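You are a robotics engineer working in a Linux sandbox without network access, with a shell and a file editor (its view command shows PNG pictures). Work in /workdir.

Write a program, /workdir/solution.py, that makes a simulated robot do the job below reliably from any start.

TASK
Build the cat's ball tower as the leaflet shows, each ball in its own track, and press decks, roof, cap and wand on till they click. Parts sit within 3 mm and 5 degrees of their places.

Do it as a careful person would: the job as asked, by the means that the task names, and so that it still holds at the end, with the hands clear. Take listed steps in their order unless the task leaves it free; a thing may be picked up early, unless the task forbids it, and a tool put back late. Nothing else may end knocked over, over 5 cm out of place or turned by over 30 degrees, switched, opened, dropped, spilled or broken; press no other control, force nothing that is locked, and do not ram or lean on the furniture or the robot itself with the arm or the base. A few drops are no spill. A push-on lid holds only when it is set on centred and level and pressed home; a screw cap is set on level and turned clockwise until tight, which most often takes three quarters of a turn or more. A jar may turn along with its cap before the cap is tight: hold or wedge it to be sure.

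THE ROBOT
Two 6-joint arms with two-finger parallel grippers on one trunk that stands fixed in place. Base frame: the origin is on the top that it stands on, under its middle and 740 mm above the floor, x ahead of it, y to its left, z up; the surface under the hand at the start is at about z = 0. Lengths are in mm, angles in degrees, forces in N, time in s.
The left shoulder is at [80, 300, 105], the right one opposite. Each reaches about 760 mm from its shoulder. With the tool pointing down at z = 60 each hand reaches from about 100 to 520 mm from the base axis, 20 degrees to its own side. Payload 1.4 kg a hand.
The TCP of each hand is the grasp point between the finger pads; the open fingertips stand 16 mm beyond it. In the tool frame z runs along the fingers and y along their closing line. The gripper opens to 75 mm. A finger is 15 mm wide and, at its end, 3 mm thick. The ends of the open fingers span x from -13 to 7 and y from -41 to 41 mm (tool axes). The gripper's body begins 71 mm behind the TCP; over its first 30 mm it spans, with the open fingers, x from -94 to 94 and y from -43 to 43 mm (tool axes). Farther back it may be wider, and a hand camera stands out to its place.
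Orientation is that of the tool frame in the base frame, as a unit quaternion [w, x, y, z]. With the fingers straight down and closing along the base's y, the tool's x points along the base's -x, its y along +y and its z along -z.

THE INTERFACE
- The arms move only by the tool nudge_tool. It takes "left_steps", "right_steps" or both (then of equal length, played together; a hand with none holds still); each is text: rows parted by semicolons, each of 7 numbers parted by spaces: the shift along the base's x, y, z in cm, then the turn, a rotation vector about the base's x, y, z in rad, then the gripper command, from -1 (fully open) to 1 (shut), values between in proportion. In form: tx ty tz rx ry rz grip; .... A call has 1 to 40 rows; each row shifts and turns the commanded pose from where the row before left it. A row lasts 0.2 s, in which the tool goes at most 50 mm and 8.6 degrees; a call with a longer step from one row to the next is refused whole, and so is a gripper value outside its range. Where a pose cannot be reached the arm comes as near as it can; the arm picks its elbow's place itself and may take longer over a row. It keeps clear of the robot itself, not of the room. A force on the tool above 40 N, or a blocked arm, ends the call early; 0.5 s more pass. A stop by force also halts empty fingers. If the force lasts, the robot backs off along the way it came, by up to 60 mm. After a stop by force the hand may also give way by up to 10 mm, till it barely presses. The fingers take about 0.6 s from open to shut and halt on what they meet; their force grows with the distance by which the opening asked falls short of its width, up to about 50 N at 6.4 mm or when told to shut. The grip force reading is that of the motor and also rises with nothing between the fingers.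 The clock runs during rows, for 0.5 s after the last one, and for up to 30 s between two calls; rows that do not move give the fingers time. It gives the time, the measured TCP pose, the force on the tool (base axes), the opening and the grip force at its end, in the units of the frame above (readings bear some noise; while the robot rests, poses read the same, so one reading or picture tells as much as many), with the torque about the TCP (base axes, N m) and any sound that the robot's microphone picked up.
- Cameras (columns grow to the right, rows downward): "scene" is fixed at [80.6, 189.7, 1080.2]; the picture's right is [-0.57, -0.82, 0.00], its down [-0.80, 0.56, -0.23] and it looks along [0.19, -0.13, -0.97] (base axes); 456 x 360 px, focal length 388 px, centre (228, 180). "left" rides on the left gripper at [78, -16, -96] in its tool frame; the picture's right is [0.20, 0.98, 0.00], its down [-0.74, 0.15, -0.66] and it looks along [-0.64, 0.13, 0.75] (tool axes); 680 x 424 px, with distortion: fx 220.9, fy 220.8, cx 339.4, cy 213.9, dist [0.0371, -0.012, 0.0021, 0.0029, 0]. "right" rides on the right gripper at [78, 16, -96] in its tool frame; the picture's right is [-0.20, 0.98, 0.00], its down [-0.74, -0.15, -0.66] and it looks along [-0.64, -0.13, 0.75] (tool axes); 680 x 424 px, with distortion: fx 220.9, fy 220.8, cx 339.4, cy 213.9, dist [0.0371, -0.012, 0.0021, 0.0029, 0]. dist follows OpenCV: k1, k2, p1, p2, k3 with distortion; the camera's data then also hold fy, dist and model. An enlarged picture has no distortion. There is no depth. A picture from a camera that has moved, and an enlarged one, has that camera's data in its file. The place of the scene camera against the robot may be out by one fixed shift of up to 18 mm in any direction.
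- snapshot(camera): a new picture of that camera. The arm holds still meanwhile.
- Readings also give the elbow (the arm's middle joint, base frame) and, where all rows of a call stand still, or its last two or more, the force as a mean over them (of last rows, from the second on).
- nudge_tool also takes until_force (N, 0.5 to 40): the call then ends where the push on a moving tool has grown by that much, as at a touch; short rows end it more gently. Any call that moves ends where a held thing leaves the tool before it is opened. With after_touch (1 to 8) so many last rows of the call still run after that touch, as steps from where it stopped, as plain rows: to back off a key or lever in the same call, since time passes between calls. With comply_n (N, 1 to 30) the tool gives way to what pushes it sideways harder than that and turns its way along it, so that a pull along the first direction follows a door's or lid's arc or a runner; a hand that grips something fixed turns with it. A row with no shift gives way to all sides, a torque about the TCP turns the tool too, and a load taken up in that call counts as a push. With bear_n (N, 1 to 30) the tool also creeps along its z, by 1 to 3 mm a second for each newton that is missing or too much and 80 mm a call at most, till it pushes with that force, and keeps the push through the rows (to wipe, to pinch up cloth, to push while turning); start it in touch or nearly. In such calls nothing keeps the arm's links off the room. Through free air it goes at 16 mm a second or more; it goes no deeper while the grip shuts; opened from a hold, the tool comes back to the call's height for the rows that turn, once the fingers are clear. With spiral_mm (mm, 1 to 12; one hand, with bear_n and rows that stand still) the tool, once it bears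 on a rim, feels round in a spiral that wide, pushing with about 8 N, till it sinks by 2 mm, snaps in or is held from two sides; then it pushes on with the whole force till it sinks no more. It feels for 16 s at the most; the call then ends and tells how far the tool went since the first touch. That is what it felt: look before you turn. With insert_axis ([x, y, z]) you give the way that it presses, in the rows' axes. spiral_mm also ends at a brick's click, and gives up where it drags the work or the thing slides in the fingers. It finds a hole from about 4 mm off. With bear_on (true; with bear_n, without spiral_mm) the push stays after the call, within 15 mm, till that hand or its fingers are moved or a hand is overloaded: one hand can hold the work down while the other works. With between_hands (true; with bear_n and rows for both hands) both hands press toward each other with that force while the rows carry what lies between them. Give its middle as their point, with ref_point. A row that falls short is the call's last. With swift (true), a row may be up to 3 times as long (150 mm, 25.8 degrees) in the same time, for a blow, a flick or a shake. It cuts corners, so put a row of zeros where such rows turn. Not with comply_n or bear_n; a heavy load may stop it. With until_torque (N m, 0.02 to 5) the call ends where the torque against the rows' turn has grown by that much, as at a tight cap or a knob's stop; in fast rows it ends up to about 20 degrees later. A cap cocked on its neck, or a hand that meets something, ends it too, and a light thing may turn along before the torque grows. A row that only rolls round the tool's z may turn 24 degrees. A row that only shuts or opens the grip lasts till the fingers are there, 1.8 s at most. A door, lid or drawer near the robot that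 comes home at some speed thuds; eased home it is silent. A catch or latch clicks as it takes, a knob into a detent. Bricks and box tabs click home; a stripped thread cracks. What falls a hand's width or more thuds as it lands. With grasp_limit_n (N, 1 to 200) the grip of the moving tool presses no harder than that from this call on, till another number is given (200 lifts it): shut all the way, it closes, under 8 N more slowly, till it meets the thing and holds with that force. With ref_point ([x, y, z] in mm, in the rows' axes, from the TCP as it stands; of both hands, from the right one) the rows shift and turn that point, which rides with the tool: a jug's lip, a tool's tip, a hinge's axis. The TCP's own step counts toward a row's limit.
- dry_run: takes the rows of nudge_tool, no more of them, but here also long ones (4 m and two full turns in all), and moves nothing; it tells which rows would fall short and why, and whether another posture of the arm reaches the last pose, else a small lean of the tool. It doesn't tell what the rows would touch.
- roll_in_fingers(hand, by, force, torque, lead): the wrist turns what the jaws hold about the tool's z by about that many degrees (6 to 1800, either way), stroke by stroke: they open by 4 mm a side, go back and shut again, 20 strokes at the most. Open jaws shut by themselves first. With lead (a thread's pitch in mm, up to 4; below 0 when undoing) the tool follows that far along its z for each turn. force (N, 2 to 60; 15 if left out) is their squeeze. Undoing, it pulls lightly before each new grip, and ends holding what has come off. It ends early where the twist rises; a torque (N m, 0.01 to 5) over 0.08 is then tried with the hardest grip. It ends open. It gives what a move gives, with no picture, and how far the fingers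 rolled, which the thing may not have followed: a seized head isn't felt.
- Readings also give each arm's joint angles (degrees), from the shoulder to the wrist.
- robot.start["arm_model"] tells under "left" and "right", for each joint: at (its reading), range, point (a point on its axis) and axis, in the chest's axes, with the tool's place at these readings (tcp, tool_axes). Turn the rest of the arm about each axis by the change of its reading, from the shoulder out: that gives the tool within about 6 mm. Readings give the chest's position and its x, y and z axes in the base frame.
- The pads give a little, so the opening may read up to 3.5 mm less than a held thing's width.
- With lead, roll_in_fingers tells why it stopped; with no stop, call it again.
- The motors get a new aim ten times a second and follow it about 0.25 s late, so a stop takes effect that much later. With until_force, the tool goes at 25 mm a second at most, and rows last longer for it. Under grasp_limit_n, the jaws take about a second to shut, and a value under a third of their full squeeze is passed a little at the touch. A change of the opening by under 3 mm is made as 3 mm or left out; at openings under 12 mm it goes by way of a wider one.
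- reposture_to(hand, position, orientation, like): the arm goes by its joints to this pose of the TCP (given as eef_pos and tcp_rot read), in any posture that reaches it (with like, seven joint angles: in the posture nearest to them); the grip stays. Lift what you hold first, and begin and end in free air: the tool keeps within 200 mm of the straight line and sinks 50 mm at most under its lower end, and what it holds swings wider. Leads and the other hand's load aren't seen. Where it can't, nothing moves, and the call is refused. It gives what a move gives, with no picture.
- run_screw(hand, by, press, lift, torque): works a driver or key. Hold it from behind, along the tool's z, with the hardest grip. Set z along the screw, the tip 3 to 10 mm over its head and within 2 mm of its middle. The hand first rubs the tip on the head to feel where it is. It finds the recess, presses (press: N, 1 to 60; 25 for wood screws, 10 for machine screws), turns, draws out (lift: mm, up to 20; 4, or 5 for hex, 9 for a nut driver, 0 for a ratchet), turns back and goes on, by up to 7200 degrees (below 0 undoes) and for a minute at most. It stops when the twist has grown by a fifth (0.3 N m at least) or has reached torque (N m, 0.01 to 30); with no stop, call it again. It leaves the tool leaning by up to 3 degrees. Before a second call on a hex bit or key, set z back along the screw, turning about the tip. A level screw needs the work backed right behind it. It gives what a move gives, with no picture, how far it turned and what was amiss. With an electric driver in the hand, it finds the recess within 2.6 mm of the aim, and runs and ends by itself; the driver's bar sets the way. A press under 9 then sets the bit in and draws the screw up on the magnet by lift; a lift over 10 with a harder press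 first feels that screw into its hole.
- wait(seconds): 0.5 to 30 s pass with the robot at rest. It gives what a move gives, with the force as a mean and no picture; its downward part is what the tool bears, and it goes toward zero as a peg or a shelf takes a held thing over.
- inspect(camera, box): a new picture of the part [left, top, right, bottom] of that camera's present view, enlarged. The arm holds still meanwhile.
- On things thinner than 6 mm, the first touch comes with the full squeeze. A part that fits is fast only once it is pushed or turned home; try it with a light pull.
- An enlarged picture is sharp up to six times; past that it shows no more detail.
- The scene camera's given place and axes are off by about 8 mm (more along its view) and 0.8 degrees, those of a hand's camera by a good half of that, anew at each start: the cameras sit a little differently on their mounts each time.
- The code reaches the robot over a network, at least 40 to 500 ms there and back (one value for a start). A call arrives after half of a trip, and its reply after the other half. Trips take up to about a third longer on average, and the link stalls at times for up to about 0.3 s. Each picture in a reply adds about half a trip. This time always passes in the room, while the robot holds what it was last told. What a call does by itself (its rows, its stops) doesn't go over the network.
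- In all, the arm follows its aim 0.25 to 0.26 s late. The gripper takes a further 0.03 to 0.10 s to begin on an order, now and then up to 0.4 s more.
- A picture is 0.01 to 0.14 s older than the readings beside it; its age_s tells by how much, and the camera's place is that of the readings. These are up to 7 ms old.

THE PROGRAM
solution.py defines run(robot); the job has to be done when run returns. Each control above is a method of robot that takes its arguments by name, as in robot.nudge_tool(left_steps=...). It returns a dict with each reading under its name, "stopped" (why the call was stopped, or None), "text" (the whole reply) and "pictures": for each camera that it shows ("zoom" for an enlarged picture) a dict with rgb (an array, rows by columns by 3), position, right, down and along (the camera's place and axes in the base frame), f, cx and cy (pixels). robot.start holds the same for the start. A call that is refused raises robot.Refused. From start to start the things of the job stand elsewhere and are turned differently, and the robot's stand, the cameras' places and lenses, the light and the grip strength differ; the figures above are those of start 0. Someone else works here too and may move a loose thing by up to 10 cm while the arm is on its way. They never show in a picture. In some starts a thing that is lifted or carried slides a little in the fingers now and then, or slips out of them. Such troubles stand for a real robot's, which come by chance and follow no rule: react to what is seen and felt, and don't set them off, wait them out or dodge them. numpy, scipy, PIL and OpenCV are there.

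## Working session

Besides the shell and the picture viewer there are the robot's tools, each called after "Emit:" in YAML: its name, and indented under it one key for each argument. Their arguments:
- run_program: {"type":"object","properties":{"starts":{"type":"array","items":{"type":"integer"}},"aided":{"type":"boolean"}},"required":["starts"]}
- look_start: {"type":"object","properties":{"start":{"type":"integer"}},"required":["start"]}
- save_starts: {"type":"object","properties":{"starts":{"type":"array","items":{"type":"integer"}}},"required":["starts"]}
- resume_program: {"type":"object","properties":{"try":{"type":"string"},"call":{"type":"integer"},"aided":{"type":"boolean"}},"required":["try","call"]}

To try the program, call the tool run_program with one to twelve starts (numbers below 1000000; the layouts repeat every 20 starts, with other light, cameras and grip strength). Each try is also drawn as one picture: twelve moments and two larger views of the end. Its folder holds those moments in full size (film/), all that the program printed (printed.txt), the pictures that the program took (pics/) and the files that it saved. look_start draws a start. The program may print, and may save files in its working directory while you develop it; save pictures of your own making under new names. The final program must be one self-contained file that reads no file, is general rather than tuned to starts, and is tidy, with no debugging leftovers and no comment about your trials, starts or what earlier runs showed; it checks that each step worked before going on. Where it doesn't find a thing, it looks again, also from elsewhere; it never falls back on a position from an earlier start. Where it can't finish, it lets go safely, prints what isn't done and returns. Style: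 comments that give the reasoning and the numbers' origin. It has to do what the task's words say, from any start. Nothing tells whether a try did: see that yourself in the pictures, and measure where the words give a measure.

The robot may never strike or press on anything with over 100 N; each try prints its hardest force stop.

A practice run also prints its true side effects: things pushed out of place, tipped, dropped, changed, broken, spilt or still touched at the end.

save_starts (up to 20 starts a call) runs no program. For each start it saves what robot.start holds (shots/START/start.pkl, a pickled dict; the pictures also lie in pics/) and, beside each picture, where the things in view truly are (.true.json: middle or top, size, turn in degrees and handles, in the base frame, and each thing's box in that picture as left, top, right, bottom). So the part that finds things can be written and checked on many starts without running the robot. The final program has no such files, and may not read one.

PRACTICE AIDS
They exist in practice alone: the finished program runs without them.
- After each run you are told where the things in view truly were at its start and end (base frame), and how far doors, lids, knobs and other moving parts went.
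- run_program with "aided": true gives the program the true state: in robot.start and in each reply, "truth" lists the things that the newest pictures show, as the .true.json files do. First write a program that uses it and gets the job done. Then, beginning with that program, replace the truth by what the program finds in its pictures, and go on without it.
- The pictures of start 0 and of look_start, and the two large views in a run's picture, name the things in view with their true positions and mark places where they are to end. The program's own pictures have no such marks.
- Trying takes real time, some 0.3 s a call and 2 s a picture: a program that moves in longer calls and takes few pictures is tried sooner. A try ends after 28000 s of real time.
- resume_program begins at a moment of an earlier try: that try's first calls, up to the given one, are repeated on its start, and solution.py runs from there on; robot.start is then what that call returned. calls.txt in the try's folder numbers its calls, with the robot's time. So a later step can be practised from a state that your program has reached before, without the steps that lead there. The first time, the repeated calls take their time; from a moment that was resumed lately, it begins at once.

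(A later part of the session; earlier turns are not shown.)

View /workdir/runs/024_start43/film.png

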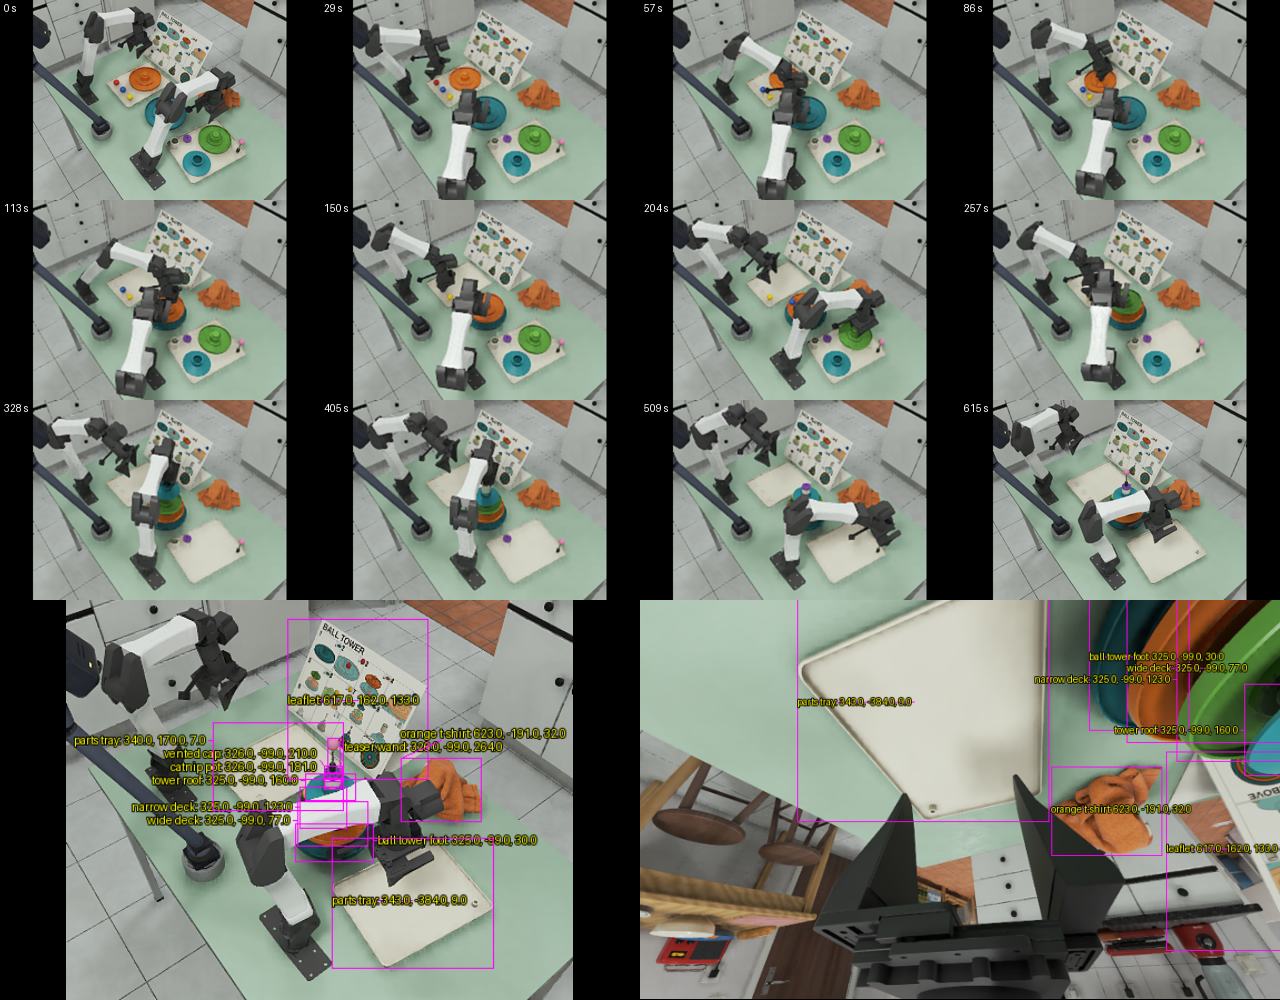

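Emit:
run_program:
  starts: [100,101,102,103,104,105,106,107,108,109]

```text
start 100: the program ran to its end; ended at 704 s after 359 calls; force stops 0; side effects: none; picture: runs/025_start100/film.png
truly, at the start (base frame, mm): ball tower foot middle [365.0, -41.0, 30.0], turned -103.0 degrees; track ball middle [279.0, 303.0, 22.0], turned -90.0 degrees; track ball middle [279.0, 233.0, 22.0], turned -90.0 degrees; track ball middle [279.0, 163.0, 22.0], turned -90.0 degrees; catnip pot middle [257.0, -262.0, 28.0], turned -89.0 degrees; wide deck middle [432.0, 232.0, 33.0], turned -90.0 degrees; narrow deck middle [446.0, -323.0, 33.0], turned -89.0 degrees; tower roof middle [302.0, -389.0, 24.0], turned -89.0 degrees; vented cap middle [329.0, -260.0, 16.0], turned -89.0 degrees; teaser wand middle [503.0, -430.0, 59.0], turned -89.0 degrees; parts tray middle [387.0, 232.0, 7.0], turned -90.0 degrees; parts tray middle [381.0, -344.0, 9.0], turned -89.0 degrees; leaflet middle [657.0, 228.0, 133.0], turned -90.0 degrees; orange t-shirt middle [673.0, -141.0, 32.0], its own corners (two of the hem, then the upper outer ends) [[594.0, -145.0, 1.0], [666.0, -137.0, 1.0], [722.0, -239.0, 1.0], [618.0, -64.0, 1.0]], the middle of its top edge [757.0, -164.0, 5.0], 21% lying open
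truly, at the end (base frame, mm): ball tower foot middle [365.0, -41.0, 30.0], turned -103.0 degrees; track ball middle [305.0, 26.0, 24.0], turned -139.0 degrees; track ball middle [315.0, 13.0, 70.0], turned -120.0 degrees; track ball middle [328.0, 2.0, 116.0], turned -105.0 degrees; catnip pot middle [364.0, -41.0, 181.0], turned -18.0 degrees; wide deck middle [365.0, -41.0, 77.0], turned -124.0 degrees; narrow deck middle [365.0, -41.0, 123.0], turned -43.0 degrees; tower roof middle [365.0, -40.0, 160.0], turned -37.0 degrees; vented cap middle [364.0, -41.0, 210.0], turned -124.0 degrees; teaser wand middle [364.0, -41.0, 264.0], turned -31.0 degrees; parts tray middle [381.0, -344.0, 9.0], turned -89.0 degrees; parts tray middle [387.0, 232.0, 7.0], turned -90.0 degrees; leaflet middle [657.0, 228.0, 133.0], turned -90.0 degrees
Trouble with the wide deck: the left arm stopped short (stopped in row 7 (left hand): the held thing left the tool; the commanded pose is now the measured one).
Trouble with the roof: the roof is not where it was.

start 101: the program ran to its end; ended at 565 s after 297 calls; force stops 0; side effects: none; picture: runs/025_start101/film.png
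truly, at the start (base frame, mm): ball tower foot middle [372.0, -54.0, 30.0], turned -92.0 degrees; track ball middle [274.0, 274.0, 22.0], turned -87.0 degrees; track ball middle [278.0, 204.0, 22.0], turned -87.0 degrees; track ball middle [283.0, 134.0, 22.0], turned -87.0 degrees; catnip pot middle [266.0, -239.0, 28.0], turned -95.0 degrees; wide deck middle [431.0, 213.0, 33.0], turned -87.0 degrees; narrow deck middle [447.0, -321.0, 33.0], turned -95.0 degrees; tower roof middle [296.0, -370.0, 24.0], turned -95.0 degrees; vented cap middle [338.0, -246.0, 16.0], turned -95.0 degrees; teaser wand middle [491.0, -433.0, 59.0], turned -95.0 degrees; parts tray middle [380.0, -335.0, 9.0], turned -95.0 degrees; parts tray middle [386.0, 210.0, 7.0], turned -87.0 degrees; leaflet middle [664.0, 256.0, 133.0], turned -90.0 degrees; orange t-shirt middle [673.0, -141.0, 32.0], its own corners (two of the hem, then the upper outer ends) [[594.0, -145.0, 1.0], [666.0, -137.0, 1.0], [722.0, -239.0, 1.0], [618.0, -64.0, 1.0]], the middle of its top edge [757.0, -164.0, 5.0], 21% lying open
truly, at the end (base frame, mm): ball tower foot middle [372.0, -54.0, 30.0], turned -92.0 degrees; track ball middle [312.0, 11.0, 24.0], turned -119.0 degrees; track ball middle [321.0, 0.0, 70.0], turned -113.0 degrees; track ball middle [333.0, -11.0, 116.0], turned -100.0 degrees; catnip pot middle [372.0, -54.0, 181.0], turned -43.0 degrees; wide deck middle [372.0, -54.0, 77.0], turned -123.0 degrees; narrow deck middle [372.0, -54.0, 123.0], turned -56.0 degrees; tower roof middle [372.0, -54.0, 160.0], turned -43.0 degrees; vented cap middle [372.0, -54.0, 210.0], turned -125.0 degrees; teaser wand middle [372.0, -54.0, 264.0], turned -39.0 degrees; parts tray middle [380.0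, -335.0, 9.0], turned -95.0 degrees; parts tray middle [386.0, 210.0, 7.0], turned -87.0 degrees; leaflet middle [664.0, 256.0, 133.0], turned -90.0 degrees

start 102: the program ran to its end; ended at 601 s after 315 calls; force stops 0; side effects: none; picture: runs/025_start102/film.png
truly, at the start (base frame, mm): ball tower foot middle [362.0, -56.0, 30.0], turned -75.0 degrees; track ball middle [282.0, 290.0, 22.0], turned -90.0 degrees; track ball middle [282.0, 220.0, 22.0], turned -90.0 degrees; track ball middle [282.0, 150.0, 22.0], turned -90.0 degrees; catnip pot middle [257.0, -274.0, 28.0], turned -85.0 degrees; wide deck middle [435.0, 220.0, 33.0], turned -90.0 degrees; narrow deck middle [449.0, -323.0, 33.0], turned -85.0 degrees; tower roof middle [309.0, -398.0, 24.0], turned -85.0 degrees; vented cap middle [328.0, -268.0, 16.0], turned -85.0 degrees; parts tray middle [385.0, -349.0, 9.0], turned -85.0 degrees; parts tray middle [390.0, 220.0, 7.0], turned -90.0 degrees; leaflet middle [671.0, 213.0, 133.0], turned -91.0 degrees; orange t-shirt middle [673.0, -141.0, 32.0], its own corners (two of the hem, then the upper outer ends) [[594.0, -145.0, 1.0], [666.0, -137.0, 1.0], [722.0, -239.0, 1.0], [618.0, -64.0, 1.0]], the middle of its top edge [757.0, -164.0, 5.0], 21% lying open
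truly, at the end (base frame, mm): ball tower foot middle [362.0, -56.0, 30.0], turned -75.0 degrees; track ball middle [308.0, 7.0, 24.0], turned -137.0 degrees; track ball middle [314.0, -1.0, 70.0], turned -120.0 degrees; track ball middle [324.0, -13.0, 116.0], turned -106.0 degrees; catnip pot middle [362.0, -56.0, 181.0], turned -15.0 degrees; wide deck middle [362.0, -56.0, 77.0], turned -128.0 degrees; narrow deck middle [362.0, -56.0, 123.0], turned -43.0 degrees; tower roof middle [362.0, -56.0, 160.0], turned -35.0 degrees; vented cap middle [362.0, -56.0, 210.0], turned 18.0 degrees; teaser wand middle [362.0, -56.0, 264.0], turned -33.0 degrees; parts tray middle [385.0, -349.0, 9.0], turned -85.0 degrees; parts tray middle [390.0, 220.0, 7.0], turned -90.0 degrees; leaflet middle [671.0, 213.0, 133.0], turned -91.0 degrees
Trouble with the roof: the roof is not where it was.

start 103: the program ran to its end; ended at 531 s after 303 calls; force stops 0; side effects: none; picture: runs/025_start103/film.png
truly, at the start (base frame, mm): ball tower foot middle [325.0, -99.0, 30.0], turned -85.0 degrees; track ball middle [232.0, 240.0, 22.0], turned -90.0 degrees; track ball middle [232.0, 170.0, 22.0], turned -90.0 degrees; catnip pot middle [235.0, -282.0, 28.0], turned -99.0 degrees; wide deck middle [385.0, 170.0, 33.0], turned -90.0 degrees; narrow deck middle [412.0, -374.0, 33.0], turned -99.0 degrees; tower roof middle [258.0, -414.0, 24.0], turned -99.0 degrees; vented cap middle [306.0, -292.0, 16.0], turned -99.0 degrees; teaser wand middle [449.0, -489.0, 59.0], turned -99.0 degrees; parts tray middle [343.0, -384.0, 9.0], turned -99.0 degrees; parts tray middle [340.0, 170.0, 7.0], turned -90.0 degrees; leaflet middle [617.0, 162.0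, 133.0], turned -88.0 degrees; orange t-shirt middle [623.0, -191.0, 32.0], its own corners (two of the hem, then the upper outer ends) [[544.0, -195.0, 1.0], [616.0, -187.0, 1.0], [672.0, -289.0, 1.0], [568.0, -114.0, 1.0]], the middle of its top edge [707.0, -214.0, 5.0], 21% lying open
truly, at the end (base frame, mm): ball tower foot middle [325.0, -99.0, 30.0], turned -85.0 degrees; track ball middle [276.0, -25.0, 24.0], turned -87.0 degrees; track ball middle [286.0, -37.0, 70.0], turned -110.0 degrees; track ball middle [292.0, -49.0, 116.0], turned -97.0 degrees; catnip pot middle [325.0, -99.0, 181.0], turned -27.0 degrees; wide deck middle [325.0, -99.0, 77.0], turned -125.0 degrees; narrow deck middle [325.0, -99.0, 123.0], turned -52.0 degrees; tower roof middle [325.0, -99.0, 160.0], turned -35.0 degrees; vented cap middle [325.0, -99.0, 210.0], turned -130.0 degrees; teaser wand middle [325.0, -99.0, 264.0], turned -37.0 degrees; parts tray middle [343.0, -384.0, 9.0], turned -99.0 degrees; parts tray middle [340.0, 170.0, 7.0], turned -90.0 degrees; leaflet middle [617.0, 162.0, 133.0], turned -88.0 degrees; orange t-shirt middle [623.0, -191.0, 32.0], its own corners (two of the hem, then the upper outer ends) [[544.0, -195.0, 1.0], [616.0, -187.0, 1.0], [672.0, -289.0, 1.0], [568.0, -114.0, 1.0]], the middle of its top edge [707.0, -214.0, 5.0], 21% lying open
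Trouble with the catnip pot: the catnip pot is not where it was.

start 104: the program ran to its end; ended at 636 s after 321 calls; force stops 0; side effects: none; picture: runs/025_start104/film.png
truly, at the start (base frame, mm): ball tower foot middle [367.0, 42.0, 30.0], turned -91.0 degrees; track ball middle [279.0, 369.0, 22.0], turned -88.0 degrees; track ball middle [281.0, 299.0, 22.0], turned -88.0 degrees; track ball middle [283.0, 229.0, 22.0], turned -88.0 degrees; catnip pot middle [286.0, -157.0, 28.0], turned -84.0 degrees; wide deck middle [434.0, 304.0, 33.0], turned -88.0 degrees; narrow deck middle [480.0, -202.0, 33.0], turned -84.0 degrees; tower roof middle [341.0, -280.0, 24.0], turned -84.0 degrees; vented cap middle [358.0, -149.0, 16.0], turned -84.0 degrees; teaser wand middle [545.0, -304.0, 59.0], turned -84.0 degrees; parts tray middle [389.0, 303.0, 7.0], turned -88.0 degrees; parts tray middle [416.0, -229.0, 9.0], turned -84.0 degrees; leaflet middle [664.0, 298.0, 133.0], turned -89.0 degrees; orange t-shirt middle [673.0, -41.0, 32.0], its own corners (two of the hem, then the upper outer ends) [[594.0, -45.0, 1.0], [666.0, -37.0, 1.0], [722.0, -139.0, 1.0], [618.0, 36.0, 1.0]], the middle of its top edge [757.0, -64.0, 5.0], 21% lying open
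truly, at the end (base frame, mm): ball tower foot middle [367.0, 42.0, 30.0], turned -91.0 degrees; track ball middle [298.0, 99.0, 24.0], turned -144.0 degrees; track ball middle [310.0, 88.0, 70.0], turned -127.0 degrees; track ball middle [323.0, 80.0, 116.0], turned -110.0 degrees; catnip pot middle [367.0, 43.0, 181.0], turned -67.0 degrees; wide deck middle [367.0, 42.0, 77.0], turned -130.0 degrees; narrow deck middle [367.0, 42.0, 123.0], turned -48.0 degrees; tower roof middle [367.0, 42.0, 160.0], turned -35.0 degrees; vented cap middle [367.0, 43.0, 210.0], turned -119.0 degrees; teaser wand middle [367.0, 43.0, 264.0], turned -33.0 degrees; parts tray middle [389.0, 303.0, 7.0], turned -88.0 degrees; parts tray middle [416.0, -229.0, 9.0], turned -84.0 degrees; leaflet middle [664.0, 298.0, 133.0], turned -89.0 degrees

start 105: the program ran to its end; ended at 581 s after 327 calls; force stops 0; side effects: none; picture: runs/025_start105/film.png
truly, at the start (base frame, mm): ball tower foot middle [326.0, 6.0, 30.0], turned -83.0 degrees; track ball middle [232.0, 340.0, 22.0], turned -90.0 degrees; track ball middle [232.0, 270.0, 22.0], turned -90.0 degrees; track ball middle [232.0, 200.0, 22.0], turned -90.0 degrees; catnip pot middle [207.0, -220.0, 28.0], turned -81.0 degrees; wide deck middle [385.0, 270.0, 33.0], turned -90.0 degrees; narrow deck middle [403.0, -254.0, 33.0], turned -81.0 degrees; tower roof middle [269.0, -340.0, 24.0], turned -81.0 degrees; vented cap middle [278.0, -209.0, 16.0], turned -81.0 degrees; teaser wand middle [473.0, -352.0, 59.0], turned -81.0 degrees; parts tray middle [340.0, 270.0, 7.0], turned -90.0 degrees; parts tray middle [341.0, -285.0, 9.0], turned -81.0 degrees; leaflet middle [620.0,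 284.0, 133.0], turned -90.0 degrees; orange t-shirt middle [623.0, -91.0, 32.0], its own corners (two of the hem, then the upper outer ends) [[544.0, -95.0, 1.0], [616.0, -87.0, 1.0], [672.0, -189.0, 1.0], [568.0, -14.0, 1.0]], the middle of its top edge [707.0, -114.0, 5.0], 21% lying open
truly, at the end (base frame, mm): ball tower foot middle [326.0, 6.0, 30.0], turned -83.0 degrees; track ball middle [268.0, 71.0, 24.0], turned -112.0 degrees; track ball middle [277.0, 60.0, 70.0], turned -88.0 degrees; track ball middle [287.0, 49.0, 116.0], turned -107.0 degrees; catnip pot middle [326.0, 6.0, 181.0], turned -6.0 degrees; wide deck middle [326.0, 6.0, 77.0], turned -134.0 degrees; narrow deck middle [326.0, 6.0, 123.0], turned -38.0 degrees; tower roof middle [326.0, 6.0, 160.0], turned 8.0 degrees; vented cap middle [326.0, 6.0, 210.0], turned -118.0 degrees; teaser wand middle [326.0, 6.0, 264.0], turned -23.0 degrees; parts tray middle [341.0, -285.0, 9.0], turned -81.0 degrees; parts tray middle [340.0, 270.0, 7.0], turned -90.0 degrees; leaflet middle [620.0, 284.0, 133.0], turned -90.0 degrees

start 106: the program ran to its end; ended at 568 s after 317 calls; force stops 0; side effects: none; picture: runs/025_start106/film.png
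truly, at the start (base frame, mm): ball tower foot middle [373.0, -41.0, 30.0], turned -84.0 degrees; track ball middle [282.0, 290.0, 22.0], turned -90.0 degrees; track ball middle [282.0, 220.0, 22.0], turned -90.0 degrees; catnip pot middle [273.0, -219.0, 28.0], turned -93.0 degrees; wide deck middle [435.0, 220.0, 33.0], turned -90.0 degrees; narrow deck middle [458.0, -293.0, 33.0], turned -93.0 degrees; tower roof middle [309.0, -349.0, 24.0], turned -93.0 degrees; vented cap middle [345.0, -222.0, 16.0], turned -93.0 degrees; parts tray middle [391.0, -310.0, 9.0], turned -93.0 degrees; parts tray middle [390.0, 220.0, 7.0], turned -90.0 degrees; leaflet middle [670.0, 204.0, 133.0], turned -90.0 degrees; orange t-shirt middle [673.0, -141.0, 32.0], its own corners (two of the hem, then the upper outer ends) [[594.0, -145.0, 1.0], [666.0, -137.0, 1.0], [722.0, -239.0, 1.0], [618.0, -64.0, 1.0]], the middle of its top edge [757.0, -164.0, 5.0], 21% lying open
truly, at the end (base frame, mm): ball tower foot middle [373.0, -41.0, 30.0], turned -84.0 degrees; track ball middle [311.0, 23.0, 24.0], turned -135.0 degrees; track ball middle [323.0, 12.0, 70.0], turned -118.0 degrees; track ball middle [332.0, 1.0, 116.0], turned -103.0 degrees; catnip pot middle [373.0, -42.0, 181.0], turned -73.0 degrees; wide deck middle [373.0, -41.0, 77.0], turned -126.0 degrees; narrow deck middle [373.0, -41.0, 123.0], turned -58.0 degrees; tower roof middle [373.0, -41.0, 160.0], turned -39.0 degrees; vented cap middle [373.0, -42.0, 210.0], turned -126.0 degrees; teaser wand middle [373.0, -42.0, 264.0], turned -38.0 degrees; parts tray middle [391.0, -310.0, 9.0], turned -93.0 degrees; parts tray middle [390.0, 220.0, 7.0], turned -90.0 degrees; leaflet middle [670.0, 204.0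, 133.0], turned -90.0 degrees
Trouble with the narrow deck: the right arm stopped short (stopped in row 9 (right hand): the held thing left the tool; the commanded pose is now the measured one).

start 107: the program ran to its end; ended at 636 s after 310 calls; force stops 0; side effects: none; picture: runs/025_start107/film.png
truly, at the start (base frame, mm): ball tower foot middle [320.0, -38.0, 30.0], turned -94.0 degrees; track ball middle [232.0, 290.0, 22.0], turned -90.0 degrees; track ball middle [232.0, 220.0, 22.0], turned -90.0 degrees; track ball middle [232.0, 150.0, 22.0], turned -90.0 degrees; catnip pot middle [231.0, -236.0, 28.0], turned -88.0 degrees; wide deck middle [385.0, 220.0, 33.0], turned -90.0 degrees; narrow deck middle [421.0, -296.0, 33.0], turned -88.0 degrees; tower roof middle [277.0, -363.0, 24.0], turned -88.0 degrees; vented cap middle [303.0, -234.0, 16.0], turned -88.0 degrees; parts tray middle [356.0, -318.0, 9.0], turned -88.0 degrees; parts tray middle [340.0, 220.0, 7.0], turned -90.0 degrees; leaflet middle [623.0, 262.0, 133.0], turned -89.0 degrees; orange t-shirt middle [623.0, -141.0, 32.0], its own corners (two of the hem, then the upper outer ends) [[544.0, -145.0, 1.0], [616.0, -137.0, 1.0], [672.0, -239.0, 1.0], [568.0, -64.0, 1.0]], the middle of its top edge [707.0, -164.0, 5.0], 21% lying open
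truly, at the end (base frame, mm): ball tower foot middle [320.0, -37.0, 30.0], turned -94.0 degrees; track ball middle [265.0, 32.0, 24.0], turned -99.0 degrees; track ball middle [277.0, 16.0, 70.0], turned -158.0 degrees; track ball middle [283.0, 9.0, 116.0], turned -103.0 degrees; catnip pot middle [320.0, -37.0, 181.0], turned -27.0 degrees; wide deck middle [320.0, -37.0, 77.0], turned -129.0 degrees; narrow deck middle [320.0, -37.0, 123.0], turned -43.0 degrees; tower roof middle [320.0, -37.0, 160.0], turned -27.0 degrees; vented cap middle [320.0, -37.0, 210.0], turned -128.0 degrees; teaser wand middle [320.0, -37.0, 264.0], turned -28.0 degrees; parts tray middle [356.0, -318.0, 9.0], turned -88.0 degrees; parts tray middle [340.0, 220.0, 7.0], turned -90.0 degrees; leaflet middle [623.0, 262.0, 133.0], turned -89.0 degrees; orange t-shirt middle [623.0, -141.0, 32.0], its own corners (two of the hem, then the upper outer ends) [[544.0, -145.0, 1.0], [616.0, -137.0, 1.0], [672.0, -239.0, 1.0], [568.0, -64.0, 1.0]], the middle of its top edge [707.0, -164.0, 5.0], 21% lying open

start 108: the program ran to its end; ended at 565 s after 321 calls; force stops 0; side effects: none; picture: runs/025_start108/film.png
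truly, at the start (base frame, mm): ball tower foot middle [379.0, 62.0, 30.0], turned -86.0 degrees; track ball middle [282.0, 390.0, 22.0], turned -90.0 degrees; track ball middle [282.0, 320.0, 22.0], turned -90.0 degrees; track ball middle [282.0, 250.0, 22.0], turned -90.0 degrees; catnip pot middle [272.0, -137.0, 28.0], turned -99.0 degrees; wide deck middle [435.0, 320.0, 33.0], turned -90.0 degrees; narrow deck middle [447.0, -230.0, 33.0], turned -99.0 degrees; tower roof middle [293.0, -270.0, 24.0], turned -99.0 degrees; vented cap middle [343.0, -148.0, 16.0], turned -99.0 degrees; teaser wand middle [484.0, -346.0, 59.0], turned -99.0 degrees; parts tray middle [390.0, 320.0, 7.0], turned -90.0 degrees; parts tray middle [379.0, -240.0, 9.0], turned -99.0 degrees; leaflet middle [667.0, 355.0, 133.0], turned -89.0 degrees; orange t-shirt middle [673.0, -41.0, 32.0], its own corners (two of the hem, then the upper outer ends) [[594.0, -45.0, 1.0], [666.0, -37.0, 1.0], [722.0, -139.0, 1.0], [618.0, 36.0, 1.0]], the middle of its top edge [757.0, -64.0, 5.0], 21% lying open
truly, at the end (base frame, mm): ball tower foot middle [379.0, 62.0, 30.0], turned -86.0 degrees; track ball middle [309.0, 114.0, 24.0], turned -149.0 degrees; track ball middle [320.0, 105.0, 70.0], turned -132.0 degrees; track ball middle [335.0, 94.0, 116.0], turned -115.0 degrees; catnip pot middle [379.0, 62.0, 181.0], turned -86.0 degrees; wide deck middle [379.0, 62.0, 77.0], turned -130.0 degrees; narrow deck middle [379.0, 62.0, 123.0], turned -60.0 degrees; tower roof middle [379.0, 62.0, 160.0], turned -57.0 degrees; vented cap middle [379.0, 62.0, 210.0], turned -117.0 degrees; teaser wand middle [379.0, 62.0, 264.0], turned -46.0 degrees; parts tray middle [390.0, 320.0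, 7.0], turned -90.0 degrees; parts tray middle [379.0, -240.0, 9.0], turned -99.0 degrees; leaflet middle [667.0, 355.0, 133.0], turned -89.0 degrees

start 109: the program ran to its end; ended at 594 s after 320 calls; force stops 0; side effects: none; picture: runs/025_start109/film.png
truly, at the start (base frame, mm): ball tower foot middle [379.0, -87.0, 30.0], turned -85.0 degrees; track ball middle [282.0, 240.0, 22.0], turned -90.0 degrees; track ball middle [282.0, 170.0, 22.0], turned -90.0 degrees; track ball middle [282.0, 100.0, 22.0], turned -90.0 degrees; catnip pot middle [252.0, -318.0, 28.0], turned -78.0 degrees; wide deck middle [435.0, 170.0, 33.0], turned -90.0 degrees; narrow deck middle [450.0, -344.0, 33.0], turned -78.0 degrees; tower roof middle [319.0, -435.0, 24.0], turned -78.0 degrees; vented cap middle [323.0, -303.0, 16.0], turned -78.0 degrees; teaser wand middle [524.0, -439.0, 59.0], turned -78.0 degrees; parts tray middle [389.0, -377.0, 9.0], turned -78.0 degrees; parts tray middle [390.0, 170.0, 7.0], turned -90.0 degrees; leaflet middle [669.0, 212.0, 133.0], turned -92.0 degrees; orange t-shirt middle [673.0, -191.0, 32.0], its own corners (two of the hem, then the upper outer ends) [[594.0, -195.0, 1.0], [666.0, -187.0, 1.0], [722.0, -289.0, 1.0], [618.0, -114.0, 1.0]], the middle of its top edge [757.0, -214.0, 5.0], 21% lying open
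truly, at the end (base frame, mm): ball tower foot middle [379.0, -87.0, 30.0], turned -85.0 degrees; track ball middle [317.0, -23.0, 24.0], turned -117.0 degrees; track ball middle [327.0, -34.0, 70.0], turned -112.0 degrees; track ball middle [342.0, -48.0, 116.0], turned -101.0 degrees; catnip pot middle [379.0, -86.0, 181.0], turned -1.0 degrees; wide deck middle [379.0, -87.0, 77.0], turned -123.0 degrees; narrow deck middle [379.0, -87.0, 123.0], turned -38.0 degrees; tower roof middle [379.0, -87.0, 160.0], turned -16.0 degrees; vented cap middle [379.0, -86.0, 210.0], turned 17.0 degrees; teaser wand middle [379.0, -86.0, 264.0], turned -29.0 degrees; parts tray middle [389.0, -377.0, 9.0], turned -78.0 degrees; parts tray middle [390.0, 170.0, 7.0], turned -90.0 degrees; leaflet middle [669.0, 212.0, 133.0], turned -92.0 degrees; orange t-shirt middle [673.0, -191.0, 32.0], its own corners (two of the hem, then the upper outer ends) [[594.0, -195.0, 1.0], [666.0, -187.0, 1.0], [722.0, -289.0, 1.0], [618.0, -114.0, 1.0]], the middle of its top edge [757.0, -214.0, 5.0], 21% lying open
```

View /workdir/runs/025_start100/film.png

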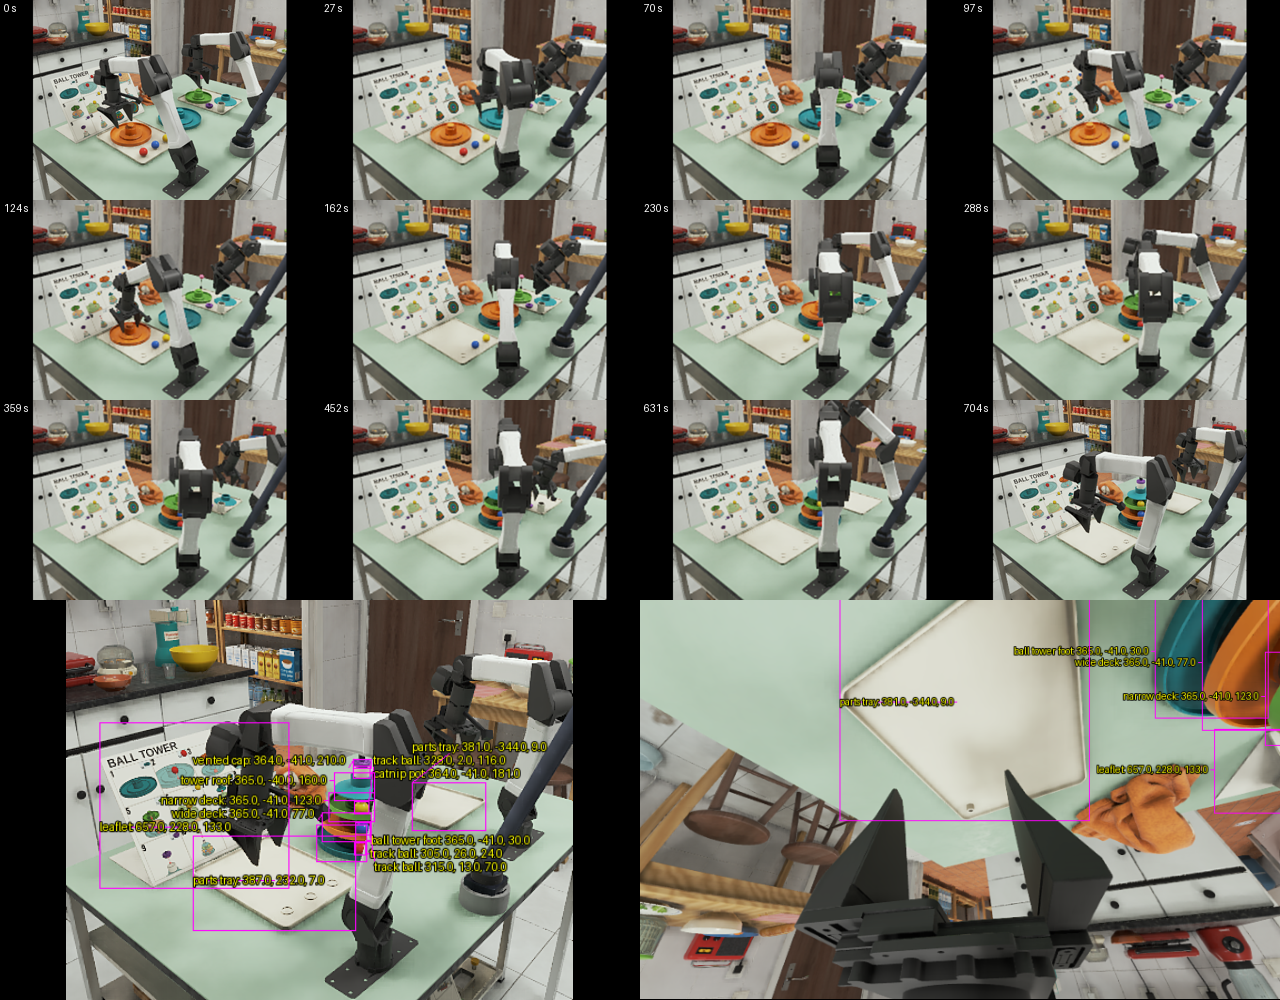

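```bash
cd /workdir && md5sum solution.py; ls runs/025_start100; ls runs/025_start100/film; ls runs/025_start100/pics | tail -4; grep -n -i "left the tool" -B2 -A3 runs/025_start100/calls.txt | cut -c1-220; for d in runs/025_start*; do echo "$d $(grep -ci 'snap\b\|click' $d/calls.txt) $(grep -c 'no click\|Not done' $d/printed.txt)"; done; head -5 runs/025_start101/calls.txt | cut -c1-250
```

```text
5aa0df44e9ca0ccf9ae00e2f70d4dc5d  solution.py
calls.txt
film
film.png
pics
printed.txt
solution.py
00_0s.png
01_27s.png
02_70s.png
03_97s.png
04_124s.png
05_162s.png
06_230s.png
07_288s.png
08_359s.png
09_452s.png
10_631s.png
11_704s.png
396_zoom.json
396_zoom.png
404_zoom.json
404_zoom.png
runs/025_start100 0 0
runs/025_start101 0 0
runs/025_start102 0 0
runs/025_start103 0 0
runs/025_start104 0 0
runs/025_start105 0 0
runs/025_start106 0 0
runs/025_start107 0 0
runs/025_start108 0 0
runs/025_start109 0 0
1 0.2 s inspect
2 0.5 s inspect
3 4.8 s nudge_tool
4 5.0 s inspect
5 5.4 s snapshot
```

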